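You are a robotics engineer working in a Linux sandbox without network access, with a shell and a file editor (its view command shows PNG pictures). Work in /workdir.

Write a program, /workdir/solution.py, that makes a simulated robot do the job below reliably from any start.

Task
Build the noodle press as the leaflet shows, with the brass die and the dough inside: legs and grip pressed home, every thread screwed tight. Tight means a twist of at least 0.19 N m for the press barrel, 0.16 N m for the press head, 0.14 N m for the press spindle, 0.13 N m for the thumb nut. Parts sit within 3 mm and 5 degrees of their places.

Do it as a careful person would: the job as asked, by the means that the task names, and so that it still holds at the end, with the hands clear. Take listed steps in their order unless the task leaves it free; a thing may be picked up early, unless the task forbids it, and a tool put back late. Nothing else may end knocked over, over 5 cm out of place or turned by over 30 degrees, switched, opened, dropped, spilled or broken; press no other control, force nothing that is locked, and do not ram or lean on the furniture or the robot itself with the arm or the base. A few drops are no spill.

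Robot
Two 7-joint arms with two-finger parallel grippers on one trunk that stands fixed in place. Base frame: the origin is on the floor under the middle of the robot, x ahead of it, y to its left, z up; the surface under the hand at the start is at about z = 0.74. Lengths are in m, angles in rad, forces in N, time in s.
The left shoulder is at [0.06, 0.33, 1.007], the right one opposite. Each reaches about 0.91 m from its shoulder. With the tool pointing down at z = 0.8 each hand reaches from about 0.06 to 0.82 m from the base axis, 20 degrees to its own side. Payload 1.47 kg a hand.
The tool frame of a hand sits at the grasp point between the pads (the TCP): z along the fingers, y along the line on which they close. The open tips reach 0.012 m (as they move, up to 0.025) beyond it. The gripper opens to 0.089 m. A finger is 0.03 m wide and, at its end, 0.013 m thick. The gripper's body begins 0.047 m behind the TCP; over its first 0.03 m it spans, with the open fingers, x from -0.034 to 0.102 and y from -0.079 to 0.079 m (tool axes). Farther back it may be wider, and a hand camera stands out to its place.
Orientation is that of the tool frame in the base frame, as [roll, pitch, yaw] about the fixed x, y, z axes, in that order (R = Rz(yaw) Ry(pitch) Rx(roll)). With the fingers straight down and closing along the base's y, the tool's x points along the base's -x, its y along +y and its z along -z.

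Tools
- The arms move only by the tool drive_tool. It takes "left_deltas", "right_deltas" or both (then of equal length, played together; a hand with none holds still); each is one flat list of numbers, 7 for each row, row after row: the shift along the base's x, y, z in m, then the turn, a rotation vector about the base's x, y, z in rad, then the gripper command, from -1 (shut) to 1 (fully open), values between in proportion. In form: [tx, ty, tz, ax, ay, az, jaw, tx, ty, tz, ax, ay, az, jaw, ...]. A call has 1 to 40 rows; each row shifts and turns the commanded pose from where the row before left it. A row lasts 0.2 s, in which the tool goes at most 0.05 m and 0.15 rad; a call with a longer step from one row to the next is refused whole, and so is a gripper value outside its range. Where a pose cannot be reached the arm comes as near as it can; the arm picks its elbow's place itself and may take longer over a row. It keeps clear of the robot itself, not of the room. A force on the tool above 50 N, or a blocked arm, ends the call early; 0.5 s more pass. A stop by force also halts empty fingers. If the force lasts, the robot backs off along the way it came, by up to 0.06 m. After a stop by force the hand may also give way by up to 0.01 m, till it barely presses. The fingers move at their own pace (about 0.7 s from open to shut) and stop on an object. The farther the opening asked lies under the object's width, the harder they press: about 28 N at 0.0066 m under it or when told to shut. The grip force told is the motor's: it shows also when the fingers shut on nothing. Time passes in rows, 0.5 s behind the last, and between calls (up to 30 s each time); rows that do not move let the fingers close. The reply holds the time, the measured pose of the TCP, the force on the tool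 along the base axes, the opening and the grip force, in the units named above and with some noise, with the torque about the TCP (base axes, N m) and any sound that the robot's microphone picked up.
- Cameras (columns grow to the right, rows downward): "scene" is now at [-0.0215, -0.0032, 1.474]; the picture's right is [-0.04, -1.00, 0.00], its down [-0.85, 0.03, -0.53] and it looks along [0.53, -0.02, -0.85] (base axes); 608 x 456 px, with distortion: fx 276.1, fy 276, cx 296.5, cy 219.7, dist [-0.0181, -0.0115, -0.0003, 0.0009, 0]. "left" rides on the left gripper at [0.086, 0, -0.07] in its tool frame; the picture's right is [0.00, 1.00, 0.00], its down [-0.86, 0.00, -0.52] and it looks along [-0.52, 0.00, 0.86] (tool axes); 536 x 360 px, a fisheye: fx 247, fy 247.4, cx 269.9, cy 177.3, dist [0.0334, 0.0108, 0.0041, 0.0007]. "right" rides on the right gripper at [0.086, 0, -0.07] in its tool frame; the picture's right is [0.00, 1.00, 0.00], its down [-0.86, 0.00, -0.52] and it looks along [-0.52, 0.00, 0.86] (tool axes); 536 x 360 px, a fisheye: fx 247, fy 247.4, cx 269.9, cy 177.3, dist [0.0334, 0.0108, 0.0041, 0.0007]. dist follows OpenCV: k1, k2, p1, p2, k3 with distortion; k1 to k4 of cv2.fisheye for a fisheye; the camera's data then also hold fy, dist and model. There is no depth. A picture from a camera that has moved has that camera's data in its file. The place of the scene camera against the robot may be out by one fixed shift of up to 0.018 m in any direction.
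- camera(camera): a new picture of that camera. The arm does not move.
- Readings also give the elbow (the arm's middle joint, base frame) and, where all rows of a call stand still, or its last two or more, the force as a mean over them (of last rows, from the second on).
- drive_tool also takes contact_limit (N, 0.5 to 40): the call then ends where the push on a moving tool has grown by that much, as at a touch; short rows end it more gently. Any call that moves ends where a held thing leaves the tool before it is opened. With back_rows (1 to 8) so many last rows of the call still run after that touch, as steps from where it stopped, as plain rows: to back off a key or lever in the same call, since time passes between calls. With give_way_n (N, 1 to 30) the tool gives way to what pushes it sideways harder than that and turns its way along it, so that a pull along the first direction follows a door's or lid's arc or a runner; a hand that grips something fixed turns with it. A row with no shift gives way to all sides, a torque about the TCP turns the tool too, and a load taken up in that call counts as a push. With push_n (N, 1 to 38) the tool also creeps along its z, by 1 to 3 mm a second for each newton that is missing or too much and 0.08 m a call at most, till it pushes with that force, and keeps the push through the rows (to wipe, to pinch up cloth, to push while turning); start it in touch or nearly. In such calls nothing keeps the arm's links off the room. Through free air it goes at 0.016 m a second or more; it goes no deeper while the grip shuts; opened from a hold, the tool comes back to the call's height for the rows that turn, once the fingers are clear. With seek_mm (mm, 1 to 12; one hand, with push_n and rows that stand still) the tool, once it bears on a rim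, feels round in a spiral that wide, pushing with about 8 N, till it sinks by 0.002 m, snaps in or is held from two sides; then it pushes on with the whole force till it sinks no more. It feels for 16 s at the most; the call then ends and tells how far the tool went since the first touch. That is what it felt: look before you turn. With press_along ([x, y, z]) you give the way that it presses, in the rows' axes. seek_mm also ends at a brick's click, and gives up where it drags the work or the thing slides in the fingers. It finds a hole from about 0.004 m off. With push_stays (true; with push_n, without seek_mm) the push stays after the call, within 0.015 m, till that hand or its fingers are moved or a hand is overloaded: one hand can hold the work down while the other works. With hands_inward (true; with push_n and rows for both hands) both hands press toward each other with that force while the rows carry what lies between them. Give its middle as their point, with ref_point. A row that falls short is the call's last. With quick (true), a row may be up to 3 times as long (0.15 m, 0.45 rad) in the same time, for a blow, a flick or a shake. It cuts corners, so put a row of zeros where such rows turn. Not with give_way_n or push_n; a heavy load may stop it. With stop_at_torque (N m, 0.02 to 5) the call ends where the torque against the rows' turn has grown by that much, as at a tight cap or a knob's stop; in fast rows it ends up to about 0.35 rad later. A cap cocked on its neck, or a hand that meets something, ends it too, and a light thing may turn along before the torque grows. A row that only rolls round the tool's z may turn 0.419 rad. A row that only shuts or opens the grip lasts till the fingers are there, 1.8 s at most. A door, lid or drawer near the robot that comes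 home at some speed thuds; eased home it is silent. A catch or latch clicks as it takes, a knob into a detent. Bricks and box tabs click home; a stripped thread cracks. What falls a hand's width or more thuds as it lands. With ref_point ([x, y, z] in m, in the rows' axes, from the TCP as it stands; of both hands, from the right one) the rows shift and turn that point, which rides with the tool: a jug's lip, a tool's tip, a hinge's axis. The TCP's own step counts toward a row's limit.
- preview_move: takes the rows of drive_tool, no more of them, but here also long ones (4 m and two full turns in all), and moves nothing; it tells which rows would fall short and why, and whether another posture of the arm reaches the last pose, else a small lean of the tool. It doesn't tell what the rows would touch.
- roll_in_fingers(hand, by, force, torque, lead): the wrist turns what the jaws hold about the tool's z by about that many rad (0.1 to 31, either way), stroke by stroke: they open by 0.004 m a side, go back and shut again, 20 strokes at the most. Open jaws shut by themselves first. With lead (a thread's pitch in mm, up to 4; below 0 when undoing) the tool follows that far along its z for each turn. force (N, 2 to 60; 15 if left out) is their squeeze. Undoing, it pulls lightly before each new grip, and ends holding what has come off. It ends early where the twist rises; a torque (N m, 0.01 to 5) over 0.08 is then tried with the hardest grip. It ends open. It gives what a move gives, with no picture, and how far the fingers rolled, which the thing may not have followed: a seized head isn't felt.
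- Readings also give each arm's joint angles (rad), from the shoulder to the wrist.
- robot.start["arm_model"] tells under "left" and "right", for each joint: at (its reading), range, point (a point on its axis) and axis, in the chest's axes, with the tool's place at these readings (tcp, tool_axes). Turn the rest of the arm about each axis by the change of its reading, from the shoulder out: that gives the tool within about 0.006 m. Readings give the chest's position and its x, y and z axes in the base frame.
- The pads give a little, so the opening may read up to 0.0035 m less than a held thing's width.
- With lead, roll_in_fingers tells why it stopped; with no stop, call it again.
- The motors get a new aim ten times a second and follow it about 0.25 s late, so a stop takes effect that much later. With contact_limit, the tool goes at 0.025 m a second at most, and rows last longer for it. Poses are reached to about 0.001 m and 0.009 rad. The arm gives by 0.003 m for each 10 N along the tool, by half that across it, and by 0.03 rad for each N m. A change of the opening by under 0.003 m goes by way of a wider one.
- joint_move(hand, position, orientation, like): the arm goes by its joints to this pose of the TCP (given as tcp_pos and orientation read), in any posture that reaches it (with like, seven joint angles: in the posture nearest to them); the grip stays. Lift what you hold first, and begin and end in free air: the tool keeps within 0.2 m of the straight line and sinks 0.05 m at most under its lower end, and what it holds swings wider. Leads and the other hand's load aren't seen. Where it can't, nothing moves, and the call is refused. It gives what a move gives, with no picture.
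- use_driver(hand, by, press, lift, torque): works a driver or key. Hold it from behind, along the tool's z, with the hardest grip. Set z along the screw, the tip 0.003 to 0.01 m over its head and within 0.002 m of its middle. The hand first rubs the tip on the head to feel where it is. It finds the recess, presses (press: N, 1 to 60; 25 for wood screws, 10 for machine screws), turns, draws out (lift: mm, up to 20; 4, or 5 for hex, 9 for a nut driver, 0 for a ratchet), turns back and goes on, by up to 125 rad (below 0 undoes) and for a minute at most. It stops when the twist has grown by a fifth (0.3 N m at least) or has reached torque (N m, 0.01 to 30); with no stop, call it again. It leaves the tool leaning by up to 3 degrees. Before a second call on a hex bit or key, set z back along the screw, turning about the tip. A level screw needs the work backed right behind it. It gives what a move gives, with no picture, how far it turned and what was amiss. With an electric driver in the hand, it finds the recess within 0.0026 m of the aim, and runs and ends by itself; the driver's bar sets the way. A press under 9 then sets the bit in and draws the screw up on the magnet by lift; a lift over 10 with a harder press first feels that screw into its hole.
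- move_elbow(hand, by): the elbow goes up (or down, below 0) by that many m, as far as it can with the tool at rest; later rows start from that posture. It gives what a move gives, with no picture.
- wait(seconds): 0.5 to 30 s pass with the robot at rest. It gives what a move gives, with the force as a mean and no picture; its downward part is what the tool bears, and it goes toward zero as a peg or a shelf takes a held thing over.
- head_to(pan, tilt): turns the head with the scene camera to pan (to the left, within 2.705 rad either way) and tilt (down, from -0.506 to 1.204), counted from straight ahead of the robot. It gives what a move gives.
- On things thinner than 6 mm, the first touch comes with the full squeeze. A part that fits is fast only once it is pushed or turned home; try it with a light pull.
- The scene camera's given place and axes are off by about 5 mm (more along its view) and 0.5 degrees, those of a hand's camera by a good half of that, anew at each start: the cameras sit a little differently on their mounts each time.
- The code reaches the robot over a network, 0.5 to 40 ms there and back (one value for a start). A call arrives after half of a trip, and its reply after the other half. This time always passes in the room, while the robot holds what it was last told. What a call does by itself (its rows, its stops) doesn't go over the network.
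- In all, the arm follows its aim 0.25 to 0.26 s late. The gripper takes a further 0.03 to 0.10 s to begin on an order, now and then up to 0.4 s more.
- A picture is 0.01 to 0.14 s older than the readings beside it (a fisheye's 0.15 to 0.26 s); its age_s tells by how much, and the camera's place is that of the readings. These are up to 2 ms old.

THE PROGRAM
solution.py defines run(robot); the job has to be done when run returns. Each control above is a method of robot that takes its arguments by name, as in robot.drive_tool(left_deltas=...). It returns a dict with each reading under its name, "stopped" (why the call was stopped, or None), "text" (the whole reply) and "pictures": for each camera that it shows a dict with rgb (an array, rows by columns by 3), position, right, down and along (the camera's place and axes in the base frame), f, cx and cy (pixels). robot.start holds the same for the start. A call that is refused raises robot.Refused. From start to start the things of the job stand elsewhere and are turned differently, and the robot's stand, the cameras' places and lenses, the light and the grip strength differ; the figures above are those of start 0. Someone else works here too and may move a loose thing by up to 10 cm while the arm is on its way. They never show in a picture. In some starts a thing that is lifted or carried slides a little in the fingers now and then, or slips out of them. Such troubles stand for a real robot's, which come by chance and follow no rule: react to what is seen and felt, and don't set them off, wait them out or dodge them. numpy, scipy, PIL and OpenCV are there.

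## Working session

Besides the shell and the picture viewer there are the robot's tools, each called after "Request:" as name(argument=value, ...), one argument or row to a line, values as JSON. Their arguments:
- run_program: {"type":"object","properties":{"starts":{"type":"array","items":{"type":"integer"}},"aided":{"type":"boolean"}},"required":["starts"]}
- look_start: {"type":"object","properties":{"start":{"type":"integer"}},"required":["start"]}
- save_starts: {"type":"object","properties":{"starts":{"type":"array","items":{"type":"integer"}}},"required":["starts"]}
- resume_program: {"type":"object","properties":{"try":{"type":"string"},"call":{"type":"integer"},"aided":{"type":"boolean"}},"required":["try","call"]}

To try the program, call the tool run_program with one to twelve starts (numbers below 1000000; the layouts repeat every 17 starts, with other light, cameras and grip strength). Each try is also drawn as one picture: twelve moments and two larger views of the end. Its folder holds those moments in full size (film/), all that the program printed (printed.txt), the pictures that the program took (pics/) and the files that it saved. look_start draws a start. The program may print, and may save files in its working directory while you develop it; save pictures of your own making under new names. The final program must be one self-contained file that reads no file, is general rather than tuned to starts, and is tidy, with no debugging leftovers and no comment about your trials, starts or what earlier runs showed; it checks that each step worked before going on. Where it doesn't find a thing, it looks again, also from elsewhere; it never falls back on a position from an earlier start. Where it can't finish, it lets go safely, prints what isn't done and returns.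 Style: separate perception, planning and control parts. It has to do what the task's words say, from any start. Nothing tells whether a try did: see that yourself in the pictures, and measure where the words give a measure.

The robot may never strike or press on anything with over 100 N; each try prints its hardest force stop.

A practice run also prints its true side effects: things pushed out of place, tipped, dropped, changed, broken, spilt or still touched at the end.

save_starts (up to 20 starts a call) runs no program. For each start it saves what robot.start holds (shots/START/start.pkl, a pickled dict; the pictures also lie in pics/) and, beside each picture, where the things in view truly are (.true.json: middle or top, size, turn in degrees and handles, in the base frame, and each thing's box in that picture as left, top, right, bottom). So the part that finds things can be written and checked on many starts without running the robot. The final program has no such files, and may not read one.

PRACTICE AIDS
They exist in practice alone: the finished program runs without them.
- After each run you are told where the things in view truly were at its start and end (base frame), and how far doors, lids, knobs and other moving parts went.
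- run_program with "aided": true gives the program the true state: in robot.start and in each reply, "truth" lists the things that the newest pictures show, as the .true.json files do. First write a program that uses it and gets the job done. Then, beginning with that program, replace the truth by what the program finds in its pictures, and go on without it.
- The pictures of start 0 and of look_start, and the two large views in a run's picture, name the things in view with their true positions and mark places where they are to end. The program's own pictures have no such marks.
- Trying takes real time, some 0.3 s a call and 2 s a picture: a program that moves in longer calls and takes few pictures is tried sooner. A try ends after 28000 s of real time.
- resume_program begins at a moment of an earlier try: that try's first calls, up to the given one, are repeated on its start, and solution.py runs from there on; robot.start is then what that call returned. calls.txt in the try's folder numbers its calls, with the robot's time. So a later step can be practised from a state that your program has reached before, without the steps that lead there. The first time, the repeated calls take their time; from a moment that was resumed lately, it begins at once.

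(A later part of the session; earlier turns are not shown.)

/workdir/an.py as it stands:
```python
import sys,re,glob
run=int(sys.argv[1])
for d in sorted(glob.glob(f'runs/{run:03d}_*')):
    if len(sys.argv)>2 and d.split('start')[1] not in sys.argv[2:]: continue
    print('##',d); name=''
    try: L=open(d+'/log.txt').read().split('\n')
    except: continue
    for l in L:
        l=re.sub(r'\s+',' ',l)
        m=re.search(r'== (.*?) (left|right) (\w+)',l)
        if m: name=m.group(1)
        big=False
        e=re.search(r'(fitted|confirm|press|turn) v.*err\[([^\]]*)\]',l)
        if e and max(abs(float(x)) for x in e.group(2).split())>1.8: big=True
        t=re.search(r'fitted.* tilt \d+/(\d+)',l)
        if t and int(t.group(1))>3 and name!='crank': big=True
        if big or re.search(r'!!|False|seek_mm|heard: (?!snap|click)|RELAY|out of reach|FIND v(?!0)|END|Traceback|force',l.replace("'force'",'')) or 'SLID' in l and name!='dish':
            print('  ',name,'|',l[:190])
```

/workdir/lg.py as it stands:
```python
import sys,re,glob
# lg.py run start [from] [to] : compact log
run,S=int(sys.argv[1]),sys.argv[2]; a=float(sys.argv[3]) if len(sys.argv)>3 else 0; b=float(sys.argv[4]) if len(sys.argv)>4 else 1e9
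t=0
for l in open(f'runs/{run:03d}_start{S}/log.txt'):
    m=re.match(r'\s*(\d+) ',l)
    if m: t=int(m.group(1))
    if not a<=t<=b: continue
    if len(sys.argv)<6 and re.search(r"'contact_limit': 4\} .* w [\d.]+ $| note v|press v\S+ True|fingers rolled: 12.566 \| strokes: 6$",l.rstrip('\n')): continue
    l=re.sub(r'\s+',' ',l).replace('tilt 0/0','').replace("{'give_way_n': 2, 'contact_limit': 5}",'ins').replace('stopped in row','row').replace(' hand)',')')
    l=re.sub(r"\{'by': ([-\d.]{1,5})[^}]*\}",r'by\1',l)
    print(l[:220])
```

Request:
run_program(
  starts=[52,54,55,57,58,60,61,65],
  aided=true,
)

```text
start 52: the program ran to its end; ended at 1294 s after 430 calls; force stops 0; side effects: press spindle was dropped, not set down; press dough was dropped, not set down; press piston was dropped, not set down; picture: runs/028_start52/film.png
truly, at the start (base frame, m): press base middle [0.43, 0.02, 0.763], turned -90.0 degrees; noodle dish middle [0.448, 0.389, 0.763], turned -117.0 degrees; three-armed collar middle [0.401, 0.22, 0.758], turned -84.0 degrees; brass die middle [0.472, -0.266, 0.759], turned -50.0 degrees; rice dough middle [0.506, -0.373, 0.77], turned 36.0 degrees; piston middle [0.609, -0.429, 0.759], turned -44.0 degrees; crank middle [0.46, -0.435, 0.754], turned 8.0 degrees; press leg middle [0.58, 0.4, 0.81], turned -90.0 degrees; press leg middle [0.58, 0.33, 0.81], turned -90.0 degrees; press leg middle [0.58, 0.26, 0.81], turned -90.0 degrees; press barrel middle [0.598, 0.018, 0.787], turned -126.0 degrees; press head middle [0.548, -0.173, 0.767], turned 119.0 degrees; press spindle middle [0.663, 0.293, 0.786], turned -150.0 degrees; thumb nut middle [0.272, -0.047, 0.748], turned -24.0 degrees; wooden grip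 middle [0.383, -0.42, 0.757], turned 14.0 degrees; wooden block middle [0.58, 0.295, 0.765], turned -90.0 degrees
truly, at the end (base frame, m): press base middle [0.43, 0.021, 0.763], turned -90.0 degrees; noodle dish middle [0.43, 0.021, 0.773], turned 153.0 degrees; three-armed collar middle [0.448, 0.02, 0.845], turned -91.0 degrees; crank middle [0.401, 0.022, 1.003], turned 176.0 degrees; press leg middle [0.394, -0.042, 0.807], turned -150.0 degrees; press leg middle [0.394, 0.083, 0.807], turned -165.0 degrees; press leg middle [0.502, 0.02, 0.807], turned -75.0 degrees; press barrel middle [0.43, 0.021, 0.882], turned -141.0 degrees; press head middle [0.43, 0.021, 0.927], turned 150.0 degrees; press spindle middle [0.43, 0.021, 0.963], turned -2.0 degrees; thumb nut middle [0.43, 0.021, 1.007], turned 86.0 degrees; wooden grip middle [0.369, 0.024, 1.016], turned 64.0 degrees; orange t-shirt middle [0.388, 0.612, 0.778]; wooden block middle [0.579, 0.295, 0.765], turned -91.0 degrees; steel die middle [0.425, -0.135, 0.759], turned -90.0 degrees
Fitting the dish: the dish slipped out of the fingers.
Fitting the dough: the dough slipped out of the fingers.
Fitting the piston: the piston slipped out of the fingers.
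Fitting the spindle: the spindle slipped out of the fingers.
The noodle press is built.

start 54: the program ran to its end; ended at 1567 s after 577 calls; force stops 0; side effects: none; picture: runs/028_start54/film.png
truly, at the start (base frame, m): press base middle [0.38, 0.02, 0.763], turned -90.0 degrees; noodle dish middle [0.353, 0.394, 0.763], turned 77.0 degrees; three-armed collar middle [0.396, 0.219, 0.758], turned -162.0 degrees; brass die middle [0.421, -0.27, 0.759], turned 38.0 degrees; rice dough middle [0.412, -0.34, 0.77], turned -105.0 degrees; piston middle [0.319, -0.408, 0.764], turned 147.0 degrees; crank middle [0.271, -0.315, 0.764], turned -26.0 degrees; press leg middle [0.53, 0.4, 0.81], turned -90.0 degrees; press leg middle [0.53, 0.33, 0.81], turned -90.0 degrees; press leg middle [0.53, 0.26, 0.81], turned -90.0 degrees; press barrel middle [0.538, 0.037, 0.787], turned 166.0 degrees; press head middle [0.516, -0.271, 0.767], turned -23.0 degrees; press spindle middle [0.616, 0.325, 0.786], turned -81.0 degrees; thumb nut middle [0.297, -0.236, 0.758], turned 39.0 degrees; wooden grip middle [0.449, -0.43, 0.75], turned 167.0 degrees; steel die middle [0.375, -0.135, 0.759], turned -90.0 degrees
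truly, at the end (base frame, m): press base middle [0.38, 0.02, 0.763], turned -90.0 degrees; noodle dish middle [0.38, 0.02, 0.773], turned -26.0 degrees; three-armed collar middle [0.371, 0.004, 0.845], turned 150.0 degrees; crank middle [0.354, 0.035, 1.003], turned 149.0 degrees; press leg middle [0.344, 0.083, 0.807], turned -179.0 degrees; press leg middle [0.344, -0.042, 0.807], turned -1.0 degrees; press leg middle [0.452, 0.02, 0.807], turned -90.0 degrees; press barrel middle [0.38, 0.02, 0.882], turned 147.0 degrees; press head middle [0.38, 0.02, 0.927], turned 4.0 degrees; press spindle middle [0.38, 0.02, 0.963], turned -119.0 degrees; thumb nut middle [0.38, 0.02, 1.007], turned -132.0 degrees; wooden grip middle [0.327, 0.051, 1.016], turned -14.0 degrees; orange t-shirt middle [0.338, 0.612, 0.778]; wooden block middle [0.53, 0.295, 0.765], turned -90.0 degrees; steel die middle [0.375, -0.135, 0.759], turned -90.0 degrees; blue plastic basin middle [0.445, 0.607, 0.765], turned -90.0 degrees
Fitting the leg: the leg slipped out of the fingers.
Fitting the leg: the leg slipped out of the fingers.
Fitting the dish: the dish slipped out of the fingers.
Fitting the barrel: the barrel slipped out of the fingers.
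Fitting the dough: the dough slipped out of the fingers.
Fitting the thumb nut: the thumb nut slipped out of the fingers.
Fitting the thumb nut: the thumb nut slipped out of the fingers.
The noodle press is built.

start 55: the program ran to its end; ended at 1180 s after 405 calls; force stops 0; side effects: none; picture: runs/028_start55/film.png
truly, at the start (base frame, m): press base middle [0.48, 0.02, 0.763], turned -90.0 degrees; noodle dish middle [0.389, 0.368, 0.763], turned -78.0 degrees; three-armed collar middle [0.448, 0.21, 0.758], turned -90.0 degrees; brass die middle [0.651, -0.248, 0.759], turned -127.0 degrees; rice dough middle [0.365, -0.406, 0.77], turned -106.0 degrees; piston middle [0.324, -0.343, 0.761], turned 173.0 degrees; crank middle [0.348, -0.021, 0.764], turned 103.0 degrees; press leg middle [0.63, 0.4, 0.81], turned -90.0 degrees; press leg middle [0.63, 0.33, 0.81], turned -90.0 degrees; press leg middle [0.63, 0.26, 0.81], turned -90.0 degrees; press barrel middle [0.318, -0.215, 0.784], turned -4.0 degrees; press head middle [0.546, -0.35, 0.767], turned -180.0 degrees; press spindle middle [0.313, 0.276, 0.786], turned -168.0 degrees; thumb nut middle [0.604, -0.438, 0.748], turned -168.0 degrees; wooden grip middle [0.456, -0.396, 0.766], turned -77.0 degrees; steel die middle [0.475, -0.135, 0.759], turned -90.0 degrees
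truly, at the end (base frame, m): press base middle [0.48, 0.02, 0.763], turned -90.0 degrees; noodle dish middle [0.481, 0.02, 0.773], turned -170.0 degrees; three-armed collar middle [0.498, 0.02, 0.845], turned -91.0 degrees; crank middle [0.451, 0.022, 1.003], turned 174.0 degrees; press leg middle [0.444, 0.082, 0.807], turned -165.0 degrees; press leg middle [0.444, -0.042, 0.807], turned -135.0 degrees; press leg middle [0.552, 0.02, 0.807], turned -76.0 degrees; press barrel middle [0.48, 0.02, 0.882], turned -173.0 degrees; press head middle [0.48, 0.02, 0.927], turned -143.0 degrees; press spindle middle [0.48, 0.02, 0.963], turned 175.0 degrees; thumb nut middle [0.48, 0.02, 1.007], turned -83.0 degrees; wooden grip middle [0.419, 0.026, 1.016], turned -34.0 degrees; orange t-shirt middle [0.439, 0.612, 0.778]
Fitting the head: the head slipped out of the fingers.
Fitting the spindle: the spindle slipped out of the fingers.
Fitting the thumb nut: the thumb nut slipped out of the fingers.
Fitting the grip: the grip slipped out of the fingers.
The noodle press is built.

start 57: the program ran to its end; ended at 1524 s after 535 calls; force stops 0; side effects: press spindle was dropped, not set down; press piston was dropped, not set down; press barrel was dropped, not set down; picture: runs/028_start57/film.png
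truly, at the start (base frame, m): press base middle [0.507, 0.105, 0.763], turned -173.0 degrees; noodle dish middle [0.381, 0.48, 0.763], turned -130.0 degrees; three-armed collar middle [0.448, 0.31, 0.758], turned -90.0 degrees; brass die middle [0.527, -0.32, 0.756], turned 118.0 degrees; rice dough middle [0.548, -0.109, 0.77], turned -109.0 degrees; piston middle [0.395, -0.194, 0.764], turned -156.0 degrees; crank middle [0.332, 0.076, 0.764], turned 42.0 degrees; press leg middle [0.63, 0.5, 0.81], turned -90.0 degrees; press leg middle [0.63, 0.43, 0.81], turned -90.0 degrees; press leg middle [0.63, 0.36, 0.81], turned -90.0 degrees; press barrel middle [0.62, -0.05, 0.787], turned -90.0 degrees; press head middle [0.615, -0.257, 0.767], turned -26.0 degrees; press spindle middle [0.35, 0.208, 0.796], turned 134.0 degrees; thumb nut middle [0.325, -0.207, 0.751], turned -147.0 degrees; wooden grip middle [0.356, -0.288, 0.766], turned 41.0 degrees; steel die middle [0.475, -0.035, 0.759], turned -90.0 degrees
truly, at the end (base frame, m): press base middle [0.507, 0.105, 0.763], turned -173.0 degrees; noodle dish middle [0.506, 0.105, 0.773], turned 148.0 degrees; three-armed collar middle [0.509, 0.088, 0.845], turned -173.0 degrees; crank middle [0.483, 0.124, 1.003], turned 141.0 degrees; press leg middle [0.516, 0.034, 0.807], turned 135.0 degrees; press leg middle [0.564, 0.149, 0.807], turned -127.0 degrees; press leg middle [0.44, 0.133, 0.807], turned -157.0 degrees; press barrel middle [0.506, 0.106, 0.882], turned -87.0 degrees; press head middle [0.506, 0.106, 0.927], turned 13.0 degrees; press spindle middle [0.506, 0.106, 0.963], turned 142.0 degrees; thumb nut middle [0.506, 0.106, 1.007], turned 24.0 degrees; wooden grip middle [0.458, 0.144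, 1.016], turned 77.0 degrees
Fitting the leg: the leg slipped out of the fingers.
Fitting the collar: the base is not to be seen.
Fitting the barrel: the barrel slipped out of the fingers.
Fitting the piston: the piston slipped out of the fingers.
Fitting the piston: the piston slipped out of the fingers.
Fitting the spindle: the spindle slipped out of the fingers.
Fitting the thumb nut: the thumb nut slipped out of the fingers.
The noodle press is built.

start 58: the program ran to its end; ended at 1359 s after 468 calls; force stops 0; side effects: press dough was dropped, not set down; press dish was dropped, not set down; press die was dropped, not set down; picture: runs/028_start58/film.png
truly, at the start (base frame, m): press base middle [0.348, 0.007, 0.763], turned -179.0 degrees; noodle dish middle [0.34, 0.392, 0.763], turned -73.0 degrees; three-armed collar middle [0.378, 0.219, 0.758], turned 147.0 degrees; brass die middle [0.521, -0.372, 0.759], turned -66.0 degrees; rice dough middle [0.294, -0.255, 0.77], turned 87.0 degrees; piston middle [0.486, -0.175, 0.764], turned -77.0 degrees; crank middle [0.312, -0.152, 0.764], turned 94.0 degrees; press leg middle [0.53, 0.4, 0.81], turned -90.0 degrees; press leg middle [0.53, 0.33, 0.81], turned -90.0 degrees; press leg middle [0.53, 0.26, 0.81], turned -90.0 degrees; press barrel middle [0.551, -0.017, 0.787], turned 152.0 degrees; press head middle [0.294, -0.399, 0.767], turned -135.0 degrees; press spindle middle [0.594, 0.082, 0.786], turned 178.0 degrees; thumb nut middle [0.434, -0.3, 0.758], turned 42.0 degrees; wooden grip middle [0.492, -0.433, 0.757], turned 97.0 degrees; wooden block middle [0.53, 0.295, 0.765], turned -90.0 degrees
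truly, at the end (base frame, m): press base middle [0.348, 0.007, 0.763], turned -179.0 degrees; noodle dish middle [0.348, 0.006, 0.773], turned 179.0 degrees; three-armed collar middle [0.331, 0.016, 0.845], turned 61.0 degrees; crank middle [0.32, 0.019, 1.003], turned 155.0 degrees; press leg middle [0.41, 0.044, 0.807], turned -180.0 degrees; press leg middle [0.349, -0.065, 0.807], turned -149.0 degrees; press leg middle [0.285, 0.042, 0.807], turned -104.0 degrees; press barrel middle [0.347, 0.007, 0.882], turned 19.0 degrees; press head middle [0.347, 0.007, 0.927], turned -64.0 degrees; press spindle middle [0.347, 0.007, 0.963], turned 157.0 degrees; thumb nut middle [0.347, 0.007, 1.007], turned -178.0 degrees; wooden grip middle [0.291, 0.033, 1.016], turned -106.0 degrees; orange t-shirt middle [0.338, 0.612, 0.778]; wooden block middle [0.53, 0.295, 0.765], turned -90.0 degrees; steel die middle [0.376, -0.136, 0.759], turned -90.0 degrees; blue plastic basin middle [0.445, 0.607, 0.765], turned -90.0 degrees
Fitting the dish: the dish slipped out of the fingers.
Fitting the brass die: the brass die slipped out of the fingers.
Fitting the dough: the dough slipped out of the fingers.
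Fitting the thumb nut: the thumb nut slipped out of the fingers.
The noodle press is built.

start 60: the program ran to its end; ended at 1768 s after 634 calls; force stops 0; side effects: none; picture: runs/028_start60/film.png
truly, at the start (base frame, m): press base middle [0.53, 0.12, 0.763], turned -90.0 degrees; noodle dish middle [0.48, 0.47, 0.763], turned -90.0 degrees; three-armed collar middle [0.551, 0.308, 0.758], turned 12.0 degrees; brass die middle [0.674, -0.092, 0.759], turned -120.0 degrees; rice dough middle [0.734, -0.332, 0.76], turned 96.0 degrees; piston middle [0.429, -0.198, 0.764], turned 71.0 degrees; crank middle [0.37, -0.106, 0.76], turned -111.0 degrees; press leg middle [0.68, 0.5, 0.81], turned -90.0 degrees; press leg middle [0.68, 0.43, 0.81], turned -90.0 degrees; press leg middle [0.68, 0.36, 0.81], turned -90.0 degrees; press barrel middle [0.701, 0.148, 0.787], turned 50.0 degrees; press head middle [0.515, -0.308, 0.767], turned -69.0 degrees; press spindle middle [0.63, 0.519, 0.796], turned -164.0 degrees; thumb nut middle [0.586, -0.252, 0.758], turned -53.0 degrees; wooden grip middle [0.411, -0.015, 0.766], turned 128.0 degrees; steel die middle [0.525, -0.035, 0.759], turned -90.0 degrees
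truly, at the end (base frame, m): press base middle [0.53, 0.12, 0.763], turned -90.0 degrees; noodle dish middle [0.531, 0.12, 0.773], turned -83.0 degrees; three-armed collar middle [0.521, 0.136, 0.845], turned 30.0 degrees; crank middle [0.517, 0.094, 1.003], turned -116.0 degrees; press leg middle [0.602, 0.12, 0.807], turned 0.0 degrees; press leg middle [0.494, 0.058, 0.807], turned -163.0 degrees; press leg middle [0.494, 0.183, 0.807], turned -105.0 degrees; press barrel middle [0.53, 0.12, 0.882], turned -115.0 degrees; press head middle [0.53, 0.12, 0.927], turned -34.0 degrees; press spindle middle [0.53, 0.12, 0.963], turned 155.0 degrees; thumb nut middle [0.53, 0.12, 1.007], turned -67.0 degrees; wooden grip middle [0.443, 0.38, 0.766], turned -174.0 degrees
Fitting the leg: the leg slipped out of the fingers.
Fitting the leg: the leg slipped out of the fingers.
Fitting the dish: the dish slipped out of the fingers.
Fitting the brass die: the brass die slipped out of the fingers.
Fitting the thumb nut: there is no free way.
Fitting the grip: the base is not to be seen.
Fitting the grip: the base is not to be seen.
Fitting the grip: the base is not to be seen.
Fitting the grip: the base is not to be seen.
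Fitting the grip: the base is not to be seen.
Fitting the grip: the base is not to be seen.
Stopping: the grip could not be fitted.
Not fitted: grip

start 61: the program ran to its end; ended at 1193 s after 470 calls; force stops 0; side effects: press crank is still touched; picture: runs/028_start61/film.png
truly, at the start (base frame, m): press base middle [0.469, 0.025, 0.763], turned 177.0 degrees; noodle dish middle [0.338, 0.372, 0.763], turned 89.0 degrees; three-armed collar middle [0.398, 0.21, 0.758], turned -90.0 degrees; brass die middle [0.326, -0.109, 0.759], turned 156.0 degrees; rice dough middle [0.495, -0.181, 0.77], turned -116.0 degrees; piston middle [0.594, -0.42, 0.761], turned -169.0 degrees; crank middle [0.604, 0.021, 0.764], turned -93.0 degrees; press leg middle [0.58, 0.4, 0.81], turned -90.0 degrees; press leg middle [0.58, 0.33, 0.81], turned -90.0 degrees; press leg middle [0.58, 0.26, 0.81], turned -90.0 degrees; press barrel middle [0.578, -0.127, 0.787], turned -85.0 degrees; press head middle [0.576, -0.234, 0.767], turned -112.0 degrees; press spindle middle [0.652, 0.168, 0.786], turned -46.0 degrees; thumb nut middle [0.262, -0.052, 0.748], turned -80.0 degrees; wooden grip middle [0.294, -0.323, 0.767], turned -59.0 degrees; steel die middle [0.425, -0.135, 0.759], turned -90.0 degrees
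truly, at the end (base frame, m): press base middle [0.469, 0.025, 0.763], turned 177.0 degrees; noodle dish middle [0.447, 0.013, 0.777], turned 12.0 degrees; three-armed collar middle [0.485, 0.034, 0.845], turned -63.0 degrees; crank middle [0.54, 0.04, 0.86], turned -165.0 degrees; press leg middle [0.533, 0.058, 0.807], turned -138.0 degrees; press leg middle [0.466, -0.047, 0.807], turned 177.0 degrees; press leg middle [0.408, 0.064, 0.807], turned -78.0 degrees; press barrel middle [0.469, 0.025, 0.882], turned -58.0 degrees; press head middle [0.469, 0.025, 0.927], turned -92.0 degrees; press spindle middle [0.469, 0.025, 0.963], turned -60.0 degrees; thumb nut middle [0.262, -0.052, 0.748], turned -80.0 degrees; wooden grip middle [0.294, -0.323, 0.766], turned -59.0 degrees; green board middle [0.46, 0.02, 0.745], turned -90.0 degrees; steel die middle [0.425, -0.135, 0.759], turned -90.0 degrees; wooden block middle [0.58, 0.295, 0.765], turned -90.0 degrees; noodle press leaflet middle [0.792, -0.196, 0.873], turned -82.0 degrees
Fitting the collar: the collar slipped out of the fingers.
Fitting the collar: the collar slipped out of the fingers.
Fitting the dough: the dough slipped out of the fingers.
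Fitting the head: the head slipped out of the fingers.
Fitting the spindle: the spindle slipped out of the fingers.
Fitting the crank: the crank slipped out of the fingers.
Fitting the crank: there is no free way.
Fitting the crank: there is no free way.
Fitting the crank: there is no free way.
Fitting the crank: there is no free way.
Fitting the crank: there is no free way.
Stopping: the crank could not be fitted.
Not fitted: crank, thumb nut, grip

start 65: the program ran to its end; ended at 970 s after 464 calls; force stops 0; side effects: none; picture: runs/028_start65/film.png
truly, at the start (base frame, m): press base middle [0.361, 0.113, 0.763], turned -92.0 degrees; noodle dish middle [0.422, 0.484, 0.763], turned 29.0 degrees; three-armed collar middle [0.398, 0.31, 0.758], turned -90.0 degrees; brass die middle [0.608, 0.099, 0.759], turned 133.0 degrees; rice dough middle [0.357, -0.058, 0.77], turned -23.0 degrees; piston middle [0.461, -0.222, 0.764], turned -63.0 degrees; crank middle [0.292, -0.24, 0.764], turned 139.0 degrees; press leg middle [0.58, 0.5, 0.81], turned -90.0 degrees; press leg middle [0.58, 0.43, 0.81], turned -90.0 degrees; press leg middle [0.58, 0.36, 0.81], turned -90.0 degrees; press barrel middle [0.39, -0.325, 0.785], turned 169.0 degrees; press head middle [0.481, -0.323, 0.765], turned -84.0 degrees; press spindle middle [0.664, 0.229, 0.786], turned -17.0 degrees; thumb nut middle [0.596, 0.015, 0.758], turned 133.0 degrees; wooden grip middle [0.491, -0.073, 0.766], turned -168.0 degrees; steel die middle [0.425, -0.035, 0.759], turned -90.0 degrees
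truly, at the end (base frame, m): press base middle [0.361, 0.113, 0.763], turned -92.0 degrees; noodle dish middle [0.362, 0.112, 0.773], turned 26.0 degrees; three-armed collar middle [0.378, 0.112, 0.85], turned -93.0 degrees; brass die middle [0.608, 0.099, 0.759], turned 133.0 degrees; rice dough middle [0.357, -0.058, 0.77], turned -23.0 degrees; piston middle [0.461, -0.222, 0.764], turned -63.0 degrees; crank middle [0.292, -0.24, 0.764], turned 139.0 degrees; press leg middle [0.322, 0.052, 0.807], turned -153.0 degrees; press leg middle [0.433, 0.11, 0.805], turned -14.0 degrees; press leg middle [0.327, 0.177, 0.807], turned -168.0 degrees; press barrel middle [0.39, -0.326, 0.785], turned 169.0 degrees; press head middle [0.481, -0.324, 0.765], turned -84.0 degrees; press spindle middle [0.664, 0.229, 0.786], turned -17.0 degrees; thumb nut middle [0.596, 0.015, 0.758], turned 133.0 degrees; wooden grip middle [0.491, -0.073, 0.766], turned -168.0 degrees; wooden block middle [0.584, 0.396, 0.765], turned -93.0 degrees
Fitting the leg: the leg slipped out of the fingers.
Fitting the leg: the leg slipped out of the fingers.
Fitting the leg: it does not snap home.
Fitting the dish: the dish slipped out of the fingers.
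Fitting the collar: it does not sit down in its place.
Fitting the collar: it does not sit down in its place.
Fitting the collar: it does not go in.
Fitting the collar: the collar slipped out of the fingers.
Fitting the collar: it does not sit down in its place.
Fitting the collar: it does not sit down in its place.
Stopping: the collar could not be fitted.
Not fitted: collar, brass die, barrel, dough, piston, head, spindle, crank, thumb nut, grip
```

```bash
cd /workdir; python3 an.py 28 65 61 | cut -c1-210 | grep -v "fitted v.. leg"
```

```text
## runs/028_start61
   leg |  132 #55 drive l {'push_n': 8, 'seek_mm': 3, 'press_along': [0, 0, -1]} p [0.4098, 0.0636, 0.8117] F [0.1, -0.9, 0.4] w 0.0175 the left tool went since the first touch: [-0.0004, 0.0001, -0.
   leg |  183 #86 drive l {'push_n': 8, 'seek_mm': 3, 'press_along': [0, 0, -1]} p [0.5332, 0.0579, 0.8125] F [-1.3, -0.5, 0.0] w 0.0171 the left tool went since the first touch: [-0.0001, 0.0004, -0
   collar |  226 !! INJECTED drop collar 7 15 [0.464 0.044 0.931]
   collar |  226 !! Fitting the collar: the collar slipped out of the fingers.
   collar |  237 fitted v31,32,33 collar s0.25 shown 1488 dz-0.3 tilt1 err[ 40. -133.3 86.7] tilt 1/0 dyaw 33.4
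   collar |  257 FIND v34,35,36 ['collar'] -> 1
   collar |  277 FIND v37,38,39 ['collar'] -> 1
   collar |  295 !! Fitting the collar: the collar slipped out of the fingers.
   collar |  352 FIND v41..52 ['collar', 'piston'] -> 2
   dough |  519 #241 drive r {} p [0.4756, 0.0064, 0.9912] F [-1.1, 0.6, 0.4] w 0.0 heard: thud | stopped in row 14 (right hand): the held thing left the tool
   dough |  519 !! Fitting the dough: the dough slipped out of the fingers.
   dough |  552 fitted v63,64,65 dough s0.15 shown 53 dz-0.6 tilt1 err[-29.9 136.1 97.4] tilt 1/0
   dough |  572 FIND v66,67,68 ['dough'] -> 1
   dough |  596 FIND v69,70,71 ['dough'] -> 1
   dough |  651 FIND v74,75,76 ['piston'] -> 1
   head |  699 !! INJECTED drop head 4 19 [ 0.572 -0.2 1.001]
   head |  699 !! Fitting the head: the head slipped out of the fingers.
   head |  711 FIND v80,81,82 ['head'] -> 1
   head |  747 #364 drive r {'push_n': 8, 'seek_mm': 3, 'press_along': [0, 0, -1]} p [0.4721, 0.0264, 0.9597] F [-1.0, 8.1, 4.2] w 0.0305 the right tool went since the first touch: [0.0023, 0.0017, -0
   spindle |  845 #382 drive l {} p [0.5907, 0.0986, 1.0335] F [0.0, 0.5, 0.4] w 0.0477 heard: thud
   spindle |  846 !! INJECTED drop spindle 6 17 [0.591 0.099 1.034]
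   spindle |  846 !! Fitting the spindle: the spindle slipped out of the fingers.
   spindle |  861 FIND v87,88,89 ['spindle'] -> 1
   spindle |  889 #405 == spindle right RELAY c-1.2 lean0 depth0 aside0 [0.47 0.024 0.975] -> [0.47 0.024 0.929] real 1613
   spindle |  899 confirm v92 spindle True s0.63 err[0.4 1.2 2. ] tilt 0/0 dyaw -13.5
   crank |  1107 #440 drive l {} p [0.4854, 0.0212, 1.0596] F [-0.4, -1.1, 0.6] w 0.0417 heard: thud
   crank | 1108 !! INJECTED drop crank 15 23 [0.486 0.021 1.06 ]
   crank | 1108 !! Fitting the crank: the crank slipped out of the fingers.
   crank |  1121 fitted v98,99,100 crank s0.22 shown 464 dz-6.4 tilt8 err[-40.3 -0.8 220.3] tilt 8/5 dyaw -169.9
   crank |  1143 FIND v101,102,103 ['crank'] -> 1
   crank | 1143 #460 == crank right RELAY c2.7 lean-15 depth0 aside7 [0.538 0.037 0.777] -> [ 0.595 -0.115 0.751] real 2099
   crank | 1188 !! Fitting the crank: there is no free way.
   crank | 1188 !! Fitting the crank: there is no free way.
   crank | 1188 !! Fitting the crank: there is no free way.
   crank | 1188 !! Fitting the crank: there is no free way.
   crank | 1188 !! Fitting the crank: there is no free way.
   crank | 1188 !! Stopping: the crank could not be fitted.
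   crank | 1193 !! Not fitted: crank, thumb nut, grip
   crank | END 1193 real 2156
## runs/028_start65
   leg |  120 #51 drive l {} p [0.5275, 0.3453, 0.942] F [-0.1, 0.2, -0.7] w 0.0369 heard: thud
   leg |  122 !! INJECTED drop leg 5 23 [0.528 0.345 0.942]
   leg |  122 !! Fitting the leg: the leg slipped out of the fingers.
   leg |  139 FIND v19,20,21 ['leg'] -> 1
   leg |  160 FIND v22,23,24 ['leg'] -> 1
   leg |  185 #88 drive l {'push_n': 8, 'seek_mm': 3, 'press_along': [0, 0, -1]} p [0.3282, 0.1766, 0.8139] F [1.6, -0.7, 0.2] w 0.0171 the left tool went since the first touch: [-0.0003, 0.0003, -0.
   leg |  206 !! INJECTED drop leg 14 21 [0.323 0.053 0.866]
   leg |  206 !! Fitting the leg: the leg slipped out of the fingers.
   leg |  217 fitted v29,30,31 leg s0.20 shown 264 dz-1.1 tilt1 err[-25.3 -66.6 36.8] tilt 1/90
   leg |  230 FIND v32,33,34 ['leg'] -> 1
   leg |  266 !! Fitting the leg: it does not snap home.
   leg |  334 FIND v38..49 ['dish', 'leg', 'barrel', 'head'] -> 4
   leg |  378 FIND v50,51,52 ['leg'] -> 1
   leg |  388 confirm v53 leg False s0.57 err[ 0.2 -0.3 0.5] tilt 90/90
   leg |  407 FIND v54,55,56 ['leg'] -> 1
   leg |  455 confirm v60 leg True s0.50 err[-3.1 -1.5 -0.1] tilt 91/90
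   leg |  470 held v61 s0.72 [ 3.7 -0.2 -6.5] [ 0.1 -0.8 0.1] nom err[-0.4 0.3 -3.4] tilt 0/179 SLID err[-1.5 1.1 3.8] tilt 1/179
   leg |  491 #224 drive l {'push_n': 8, 'seek_mm': 3, 'press_along': [0, 0, -1]} p [0.4171, 0.1173, 0.8265] F [3.6, -0.6, 4.4] w 0.0176 the left tool went since the first touch: [0.0007, -0.0021, -0
   leg |  514 FIND v63,64,65 ['dish'] -> 1
   dish |  527 !! Fitting the dish: the dish slipped out of the fingers.
   dish |  539 FIND v67,68,69 ['dish'] -> 1
   collar |  597 #282 drive l {'push_n': 8, 'seek_mm': 3, 'press_along': [0, 0, -1]} p [0.36, 0.1125, 0.8708] F [-2.1, 1.4, 10.3] w 0.0535 the left tool went since the first touch: [-0.0007, 0.0002, -0.
   collar |  600 fitted v75 collar s0.60 shown 438 dz3.9 tilt4 err[ 1.1 -0.1 -1.1] tilt 4/5 dyaw 0.2
   collar |  612 fitted v75,76,77,78 collar s0.62 shown 1926 dz3.7 tilt5 err[ 1.2 -0.1 -1.3] tilt 5/5 dyaw 0.2
   collar |  612 !! Fitting the collar: it does not sit down in its place.
   collar |  639 #305 drive l {'push_n': 8, 'seek_mm': 3, 'press_along': [0, 0, -1]} p [0.3605, 0.1134, 0.8721] F [0.9, -0.5, -2.9] w 0.0535 the left tool went since the first touch: [-0.0002, 0.0005, -
   collar |  641 fitted v81 collar s0.64 shown 520 dz3.8 tilt5 err[ 0.4 -0.3 -1.2] tilt 5/5 dyaw -0.2
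   collar |  653 fitted v81,82,83,84 collar s0.64 shown 2004 dz3.8 tilt5 err[ 0.3 -0.3 -1.1] tilt 5/5 dyaw -0.3
   collar |  653 !! Fitting the collar: it does not sit down in its place.
   collar |  695 FIND v85..96 ['barrel', 'head'] -> 2
   collar |  749 #358 drive l {'push_n': 8, 'seek_mm': 3, 'press_along': [0, 0, -1]} p [0.3586, 0.1134, 0.8727] F [4.0, 1.0, -2.8] w 0.0536 the left tool went since the first touch: [-0.0007, -0.0001, -
   collar |  763 #364 drive l {'push_n': 8, 'seek_mm': 3, 'press_along': [0, 0, -1]} p [0.3576, 0.1142, 0.8727] F [0.7, -1.3, -2.3] w 0.0536 the left tool went since the first touch: [-0.0028, 0.0021, -
   collar |  765 held v100 s0.44 [ 1.9 0.4 -0.9] [-0.5 9.1 -3. ] nom err[ 0.4 -0.2 -2.4] tilt 0/7 dyaw -3.7 SLID err[ 1.8 -1.5 -1.5] tilt 9/7 dyaw -0.4
   collar |  775 #370 drive l {'push_n': 8, 'seek_mm': 3, 'press_along': [0, 0, -1]} p [0.3603, 0.1126, 0.872] F [0.1, -0.4, -1.2] w 0.0536 the left tool went since the first touch: [-0.0033, 0.0017, -0
   collar |  776 !! Fitting the collar: it does not go in.
   collar |  794 !! Fitting the collar: the collar slipped out of the fingers.
   collar |  852 FIND v103..114 ['collar', 'barrel', 'head'] -> 3
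   collar |  902 #428 drive l {'push_n': 8, 'seek_mm': 3, 'press_along': [0, 0, -1]} p [0.3587, 0.1141, 0.8709] F [0.9, -1.3, -2.9] w 0.0536 the left tool went since the first touch: [-0.002, 0.0014, -0
   collar |  904 fitted v117 collar s0.62 shown 509 dz4.1 tilt5 err[ 0.2 -0.2 -0.9] tilt 5/5 dyaw 0.1
   collar |  916 fitted v117,118,119,120 collar s0.62 shown 1989 dz3.7 tilt5 err[ 0.1 0.1 -1.3] tilt 5/5 dyaw 0.2
   collar |  916 !! Fitting the collar: it does not sit down in its place.
   collar |  950 #451 drive l {'push_n': 8, 'seek_mm': 3, 'press_along': [0, 0, -1]} p [0.3592, 0.1134, 0.8713] F [0.1, -3.4, 4.3] w 0.0538 the left tool went since the first touch: [-0.0019, 0.0002, -0
   collar |  952 fitted v123 collar s0.63 shown 518 dz4.1 tilt4 err[ 1. 0.2 -0.9] tilt 4/5 dyaw 0.5
   collar |  964 fitted v123,124,125,126 collar s0.60 shown 1999 dz3.5 tilt4 err[ 1.1 0.4 -1.4] tilt 4/5 dyaw 0.6
   collar |  964 !! Fitting the collar: it does not sit down in its place.
   collar |  964 !! Stopping: the collar could not be fitted.
   collar |  970 !! Not fitted: collar, brass die, barrel, dough, piston, head, spindle, crank, thumb nut, grip
   collar | END 970 real 1766
```

```bash
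cd /workdir; python3 an.py 28 52 54 55 57 58 60 | grep -v "fitted v.. leg\|seek_mm\|slipped out\|heard: thud$" | cut -c1-170
```

```text
## runs/028_start52
   dish |  199 !! INJECTED drop dish 2 27 [0.453 0.311 0.912]
   dish |  211 FIND v28,29,30 ['dish'] -> 1
   dough |  400 !! INJECTED drop dough 7 22 [ 0.52 -0.226 0.987]
   dough |  412 FIND v44,45,46 ['dough'] -> 1
   dough |  425 FIND v47,48,49 ['dough'] -> 1
   dough |  471 FIND v52,53,54 ['piston'] -> 1
   piston |  488 !! INJECTED drop piston 12 26 [ 0.561 -0.151 1.001]
   piston |  499 FIND v56,57,58 ['piston'] -> 1
   spindle |  643 !! INJECTED drop spindle 5 21 [0.639 0.234 1.029]
   spindle |  656 FIND v65,66,67 ['spindle'] -> 1
   spindle |  671 FIND v68,69,70 ['spindle'] -> 1
   spindle |  719 #314 == spindle left RELAY c-1.2 lean0 depth0 aside0 [0.432 0.021 0.975] -> [0.432 0.021 0.929] real 1314
   spindle |  725 confirm v73 spindle True s0.60 err[ 1.3 -0.7 2. ] tilt 0/0 dyaw -36.4
   spindle |  779 #325 drive l {} p [0.4311, 0.0212, 1.0025] F [-0.5, 0.9, 0.5] w 0.0355 left hand out of reach, approached as far as the arm can: row 12 (row 12: joint 7
   crank |  923 #343 == crank right RELAY c-0.8 lean0 depth0 aside7 [ 0.46 -0.434 0.755] -> [ 0.595 -0.124 0.75 ] real 1727
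   thumb nut | 1004 #374 == thumb nut right RELAY c1.2 lean-30 depth0 aside0 [ 0.272 -0.046 0.748] -> [ 0.56 -0.079 0.75 ] real 1892
   grip | 1294 !! The noodle press is built.
   grip | END 1294 real 2374
## runs/028_start54
   leg |  178 !! INJECTED drop leg 12 21 [ 0.367 -0.026 0.895]
   leg |  194 fitted v25,26,27 leg s0.21 shown 265 dz-1.0 tilt1 err[-19.4 -59.5 36.9] tilt 1/90
   leg |  210 FIND v28,29,30 ['leg'] -> 1
   leg |  291 FIND v32..43 ['leg', 'grip'] -> 2
   leg |  328 FIND v44,45,46 ['leg'] -> 1
   dish |  380 !! INJECTED drop dish 3 29 [0.379 0.309 0.911]
   dish |  392 FIND v51,52,53 ['dish'] -> 1
   barrel |  500 FIND v64,65,66 ['barrel'] -> 1
   barrel |  517 FIND v67,68,69 ['barrel'] -> 1
   dough |  629 !! INJECTED drop dough 10 21 [ 0.43 -0.108 0.995]
   dough |  646 FIND v74,75,76 ['dough'] -> 1
   dough |  655 confirm v77 dough True s0.73 err[ 2. 1. -0.1] tilt 0/0
   piston |  693 !! FAKE press shift
   piston |  698 press v80 False s0.23 err[-19. -33.8 -0.1] tilt 0/0 dyaw 17.8
   piston |  722 FIND v81..86 ['base'] -> 1
   crank | 1071 #409 == crank right RELAY c1.8 lean-15 depth0 aside0 [ 0.272 -0.314 0.765] -> [ 0.506 -0.113 0.75 ] real 1924
   thumb nut | 1161 !! INJECTED drop thumb nut 7 20 [ 0.335 -0.177 1.056]
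   thumb nut |  1173 FIND v103,104,105 ['thumb nut'] -> 1
   thumb nut |  1183 confirm v106 thumb nut True s0.64 err[ 0.7 -0.2 -2.6] tilt 3/180
   thumb nut |  1196 held v107 s0.61 [-5.8 -0.1 10.6] [ 0.6 5.2 -0. ] nom err[ 0.7 0.6 -2.5] tilt 0/177 SLID err[ -3.9 -3.9 -13.2] tilt 5/177
   thumb nut |  1218 fitted v108,109,110 thumb nut s0.43 shown 183 dz0.4 tilt1 err[-101. -94. 249.5] tilt 1/0
   thumb nut |  1280 confirm v111..122 thumb nut False s0.43 err[-101. -94. 249.5] tilt 1/0
   thumb nut |  1280 FIND v111..122 ['thumb nut', 'grip'] -> 2
   thumb nut |  1505 FIND v126,127,128 ['grip'] -> 1
   grip | 1505 #547 == grip right RELAY c1.0 lean60 depth2 aside0 [ 0.45 -0.43 0.75] -> [ 0.53 -0.059 0.75 ] real 2712
   grip |  1518 confirm v129 grip True s0.68 err[1.9 1. 0.2] tilt 85/85
   grip | 1566 !! The noodle press is built.
   grip | END 1566 real 2811
## runs/028_start55
   brass die |  262 FIND v36,37,38 ['barrel'] -> 1
   dough |  415 FIND v44,45,46 ['piston'] -> 1
   piston |  415 #189 == piston right RELAY c0.3 lean-15 depth6 aside0 [ 0.324 -0.343 0.76 ] -> [ 0.61 -0.099 0.75 ] real 796
   head |  495 !! INJECTED drop head 5 22 [ 0.558 -0.281 1.003]
   head |  507 FIND v52,53,54 ['head'] -> 1
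   spindle |  621 !! INJECTED drop spindle 9 20 [0.426 0.144 1.062]
   spindle |  639 FIND v59,60,61 ['spindle'] -> 1
   spindle |  673 #292 == spindle left RELAY c-1.2 lean0 depth0 aside0 [0.48 0.02 0.975] -> [0.48 0.02 0.929] real 1233
   spindle |  680 confirm v64 spindle True s0.64 err[ 0.9 -0.1 2. ] tilt 0/0 dyaw 38.5
   thumb nut |  918 !! INJECTED drop thumb nut 16 36 [ 0.601 -0.218 1.056]
   thumb nut |  929 FIND v73,74,75 ['thumb nut'] -> 1
   grip | 1141 !! INJECTED drop grip 8 25 [ 0.483 -0.304 1.069]
   grip |  1153 FIND v80,81,82 ['grip'] -> 1
   grip | 1180 !! The noodle press is built.
   grip | END 1180 real 2207
## runs/028_start57
   leg |  125 !! INJECTED drop leg 5 22 [0.599 0.335 0.93 ]
   leg |  142 FIND v19,20,21 ['leg'] -> 1
   leg |  158 FIND v22,23,24 ['leg'] -> 1
   collar |  274 !! FAKE press shift
   collar |  280 press v38 False s0.17 err[22.2 33.3 -0.1] tilt 0/0 dyaw 17.4
   collar |  311 FIND v39..44 ['base'] -> 0
   collar |  311 !! Fitting the collar: the base is not to be seen.
   collar |  345 press v47 False s0.12 err[22.2 33.3 -0.1] tilt 0/0 dyaw 17.4
   collar |  370 FIND v48..53 ['base'] -> 1
   collar |  416 FIND v56,57,58 ['brass die'] -> 1
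   barrel |  463 !! INJECTED drop barrel 5 15 [0.56 0.044 0.971]
   barrel |  486 FIND v63,64,65 ['barrel'] -> 1
   barrel |  505 FIND v66,67,68 ['barrel'] -> 1
   piston |  657 confirm v74 piston False s0.79 err[-67.3 29.8 -0. ] tilt 0/0
   piston |  669 FIND v75,76,77 ['piston', 'thumb nut'] -> 2
   piston |  693 FIND v79,80,81 ['piston'] -> 1
   piston |  709 !! INJECTED drop piston 7 19 [ 0.52 -0.071 0.995]
   piston |  769 FIND v83..94 ['piston', 'crank'] -> 2
   spindle |  929 !! INJECTED drop spindle 5 16 [0.397 0.181 1.046]
   spindle |  945 FIND v101,102,103 ['spindle'] -> 1
   spindle |  1188 FIND v110,111,112 ['crank'] -> 1
   thumb nut | 1222 #472 == thumb nut right RELAY c1.7 lean15 depth2 aside0 [ 0.325 -0.206 0.751] -> [ 0.59 -0.038 0.75 ] real 2278
   thumb nut |  1286 FIND v117,118,119 ['thumb nut'] -> 1
   grip | 1524 !! The noodle press is built.
   grip | END 1524 real 2828
## runs/028_start58
   dish |  203 !! INJECTED drop dish 5 24 [0.383 0.235 0.918]
   dish |  215 FIND v28,29,30 ['dish'] -> 1
   brass die |  284 !! INJECTED drop brass die 10 21 [ 0.434 -0.079 0.926]
   brass die |  297 FIND v38,39,40 ['brass die'] -> 1
   brass die |  310 FIND v41,42,43 ['brass die'] -> 1
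   dough |  450 !! INJECTED drop dough 11 18 [ 0.353 -0.011 0.995]
   dough |  483 fitted v51,52,53 dough s0.13 shown 58 dz0.6 tilt0 err[ 70.4 105.2 99.6] tilt 0/87
   dough |  508 FIND v54,55,56 ['dough'] -> 1
   dough |  531 FIND v57,58,59 ['dough'] -> 1
   dough |  531 #248 == dough right RELAY c1.5 lean60 depth4 aside0 [ 0.278 -0.098 0.77 ] -> [ 0.45 -0.099 0.75 ] real 941
   thumb nut | 1020 !! INJECTED drop thumb nut 16 22 [0.35 0.005 1.061]
   thumb nut |  1033 fitted v79,80,81 thumb nut s0.35 shown 182 dz0.1 tilt2 err[-44.4 70. 239.2] tilt 2/0
   thumb nut |  1039 confirm v82 thumb nut False s0.35 err[-44.4 70. 239.2] tilt 2/0
   thumb nut |  1051 FIND v83,84,85 ['thumb nut'] -> 1
   thumb nut |  1077 FIND v86,87,88 ['thumb nut'] -> 1
   thumb nut | 1077 #412 == thumb nut right RELAY c1.4 lean-15 depth4 aside0 [ 0.392 -0.062 0.766] -> [0.51 0.041 0.75 ] real 2014
   thumb nut |  1115 confirm v89 thumb nut True s0.69 err[-1.4 2. -1.9] tilt 0/0
   grip | 1359 !! The noodle press is built.
   grip | END 1359 real 2499
## runs/028_start60
   leg |  124 !! INJECTED drop leg 14 20 [0.494 0.183 0.851]
   leg |  136 fitted v19,20,21 leg s0.24 shown 257 dz0.7 tilt3 err[-23.2 -2.6 -11.4] tilt 3/19
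   leg |  149 FIND v22,23,24 ['leg'] -> 1
   leg |  196 !! INJECTED drop leg 14 21 [0.494 0.058 0.868]
   leg |  206 fitted v29,30,31 leg s0.24 shown 267 dz-0.8 tilt0 err[-85.5 -24.1 37. ] tilt 0/90
   leg |  220 FIND v32,33,34 ['leg'] -> 1
   dish |  310 !! INJECTED drop dish 16 22 [0.543 0.068 0.82 ]
   dish |  361 fitted v47 dish s0.77 shown 107 dz-2.0 tilt1 err[-2.4 -0.1 -2.7] tilt 1/0
   brass die |  409 !! INJECTED drop brass die 6 16 [0.589 0.057 0.928]
   brass die |  430 FIND v52,53,54 ['brass die'] -> 1
   brass die |  449 FIND v55,56,57 ['brass die'] -> 1
   spindle |  974 FIND v77,78,79 ['crank'] -> 1
   thumb nut | 1009 #377 == thumb nut left RELAY c0.9 lean30 depth0 aside0 [ 0.586 -0.251 0.758] -> [0.56 0.281 0.75 ] real 1868
   thumb nut | 1050 !! Fitting the thumb nut: there is no free way.
   thumb nut | 1058 #391 == thumb nut left RELAY c0.3 lean15 depth4 aside0 [ 0.58 -0.239 0.758] -> [0.44 0.261 0.75 ] real 1978
   grip | 1318 !! FAKE press shift
   grip |  1321 press v91 False s0.17 err[38.7 -7.6 -0.1] tilt 0/0 dyaw 16.9
   grip |  1351 FIND v92..97 ['base'] -> 0
   grip | 1351 !! Fitting the grip: the base is not to be seen.
   grip |  1391 press v100 False s0.18 err[38.7 -7.6 -0.1] tilt 0/0 dyaw 16.9
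   grip |  1414 FIND v101..106 ['base'] -> 0
   grip | 1414 !! Fitting the grip: the base is not to be seen.
   grip |  1498 press v108..119 False s0.24 err[38.7 -7.6 -0.1] tilt 0/0 dyaw 16.9
   grip |  1498 FIND v108..119 ['base'] -> 0
   grip | 1498 !! Fitting the grip: the base is not to be seen.
   grip |  1548 press v121 False s0.19 err[38.7 -7.6 -0.1] tilt 0/0 dyaw 16.9
   grip |  1571 FIND v122..127 ['base'] -> 0
   grip | 1571 !! Fitting the grip: the base is not to be seen.
   grip |  1654 press v129..140 False s0.24 err[38.7 -7.6 -0.1] tilt 0/0 dyaw 16.9
   grip |  1654 FIND v129..140 ['base'] -> 0
   grip | 1654 !! Fitting the grip: the base is not to be seen.
   grip |  1692 confirm v141 grip False s0.72 err[-14.2 52.1 0.5] tilt 0/0
   grip |  1703 FIND v142,143,144 ['grip'] -> 1
   grip |  1719 press v146 False s0.17 err[38.7 -7.6 -0.1] tilt 0/0 dyaw 16.9
   grip |  1742 FIND v147..152 ['base'] -> 0
   grip | 1742 !! Fitting the grip: the base is not to be seen.
   grip | 1742 !! Stopping: the grip could not be fitted.
   grip | 1768 !! Not fitted: grip
   grip | END 1768 real 3163
```

```bash
cd /workdir; python3 lg.py 28 65 200 270; python3 lg.py 28 65 400 515;  python3 lg.py 28 61 1140 1190 all | head -20
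```

```text
 206 !! INJECTED drop leg 14 21 [0.323 0.053 0.866] 
 206 !! Fitting the leg: the leg slipped out of the fingers. 
 217 fitted v29,30,31 leg s0.20 shown 264 dz-1.1 tilt1 err[-25.3 -66.6 36.8] tilt 1/90 
 230 FIND v32,33,34 ['leg'] -> 1 
 leg s0.51 [0.348 0.119 0.769] err[-0.5 0.3 0.5] tilt 88/90 
 230 #116 == leg left final c3.4 lean-45 depth-2 aside0 [0.556 0.5 0.789] -> [0.323 0.052 0.762] real 435 
 240 confirm v35 leg True s0.56 err[ 0.7 -0.3 0.1] tilt 90/90 
 245 closed w18.1 grip [-0.3 0. -1.1] 
 254 held v36 s0.65 [-1.9 -0.4 2.3] [ 0.8 -2.7 -0.8] nom err[ 0.2 -0.8 0.7] tilt 0/179 
 258 #128 drive l ins p [0.3347, 0.0389, 0.8287] F [0.0, -1.4, -0.4] w 0.0176 row 12 (left): touch 
 259 #129 drive l {'push_n': 10, 'press_along': [0, 0, -1]} p [0.3351, 0.0387, 0.8284] F [-0.2, 0.9, 7.9] w 0.0176 
 261 #130 drive l {'push_n': 13, 'press_along': [0, 0, -1]} p [0.3352, 0.0386, 0.8284] F [-1.8, 3.4, 13.3] w 0.0176 
 262 #131 drive l {'push_n': 16, 'press_along': [0, 0, -1]} p [0.3352, 0.0385, 0.8284] F [-1.8, 3.1, 13.5] w 0.0176 
 266 #133 drive l {'contact_limit': 3} p [0.3349, 0.0391, 0.8474] F [-0.4, -0.6, -1.5] w 0.0176 
 266 !! Fitting the leg: it does not snap home. 
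 407 FIND v54,55,56 ['leg'] -> 1 
 leg s0.58 [0.348 0.119 0.769] err[-0.2 -0.2 -0. ] tilt 89/90 
 407 #193 == leg right final c1.2 lean60 depth-2 aside0 [0.498 0.022 0.758] -> [0.323 0.052 0.762] real 693 
 422 confirm v57 leg True s0.74 err[-0.3 1.1 -0.7] tilt 91/90 
 426 closed w17.5 grip [-1.6 0. -0.2] 
 434 held v58 s0.72 [ 3.5 0.2 -2.6] [-0.2 0.9 -0.3] nom err[-0.3 0.1 -0.9] tilt 1/0 
 438 #206 drive r ins p [0.306, 0.0365, 0.8248] F [1.0, 0.8, -4.0] w 0.0175 heard: snap | row 12 (right): touch 
 441 fitted v59 leg s0.62 shown 97 dz-0.7 tilt0 err[-0.5 -0.4 -0.8]  
 441 #209 == leg left final c3.0 lean45 depth-4 aside0 [0.348 0.119 0.769] -> [0.433 0.11 0.762] real 745 
 455 confirm v60 leg True s0.50 err[-3.1 -1.5 -0.1] tilt 91/90 
 460 closed w18.2 grip [-0.5 0. 0.7] 
 470 held v61 s0.72 [ 3.7 -0.2 -6.5] [ 0.1 -0.8 0.1] nom err[-0.4 0.3 -3.4] tilt 0/179 SLID err[-1.5 1.1 3.8] tilt 1/179 
 474 #223 drive l ins p [0.4162, 0.1198, 0.828] F [0.4, -0.8, -0.6] w 0.0176 row 11 (left): touch 
 491 #224 drive l {'push_n': 8, 'seek_mm': 3, 'press_along': [0, 0, -1]} p [0.4171, 0.1173, 0.8265] F [3.6, -0.6, 4.4] w 0.0176 the left tool went since the first touch: [0.0007, -0.0021, -0.0011] 
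 492 #225 drive l {'push_n': 10, 'press_along': [0, 0, -1]} p [0.4171, 0.1173, 0.8265] F [1.3, 1.3, 9.7] w 0.0176 
 494 #226 drive l {'push_n': 13, 'press_along': [0, 0, -1]} p [0.4171, 0.1172, 0.8265] F [0.2, 2.2, 12.3] w 0.0176 
 495 #227 drive l {'push_n': 16, 'press_along': [0, 0, -1]} p [0.4171, 0.1172, 0.8265] F [0.8, 1.3, 12.9] w 0.0176 
 497 #229 drive l {'contact_limit': 3} p [0.4154, 0.1185, 0.8303] F [1.3, 0.3, -1.9] w 0.0176 row 3 (left): touch 
 500 fitted v62 leg s0.67 shown 88 dz1.1 tilt2 err[0.3 0.2 2.9] tilt 2/180 
 514 FIND v63,64,65 ['dish'] -> 1 
 dish s0.63 [0.422 0.484 0.763] sure err[-0.3 0.1 -0.3]  
 514 #240 == dish left final c0.7 lean0 depth0 aside0 [0.422 0.484 0.763] -> [0.361 0.112 0.76 ] real 882 
 1143 FIND v101,102,103 ['crank'] -> 1 
 crank s0.65 [0.538 0.037 0.777] err[ 1.2 -1.7 1.4] tilt 19/5 dyaw -0.7 
1143 #460 == crank right RELAY c2.7 lean-15 depth0 aside7 [0.538 0.037 0.777] -> [ 0.595 -0.115 0.751] real 2099 
 1183 confirm v104 crank True s0.44 err[ 1.8 -1. 1.3] tilt 19/5 dyaw -0.9 
 1186 #467 drive r {'contact_limit': 4} p [0.5757, 0.0449, 0.7866] F [0.6, -0.3, -0.6] w 0.0357 
 1187 closed w23.1 grip [-0.3 0. 0.3] 
1188 !! Fitting the crank: there is no free way. 
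1188 !! Fitting the crank: there is no free way. 
1188 !! Fitting the crank: there is no free way. 
1188 !! Fitting the crank: there is no free way. 
1188 !! Fitting the crank: there is no free way. 
1188 !! Stopping: the crank could not be fitted. 
```

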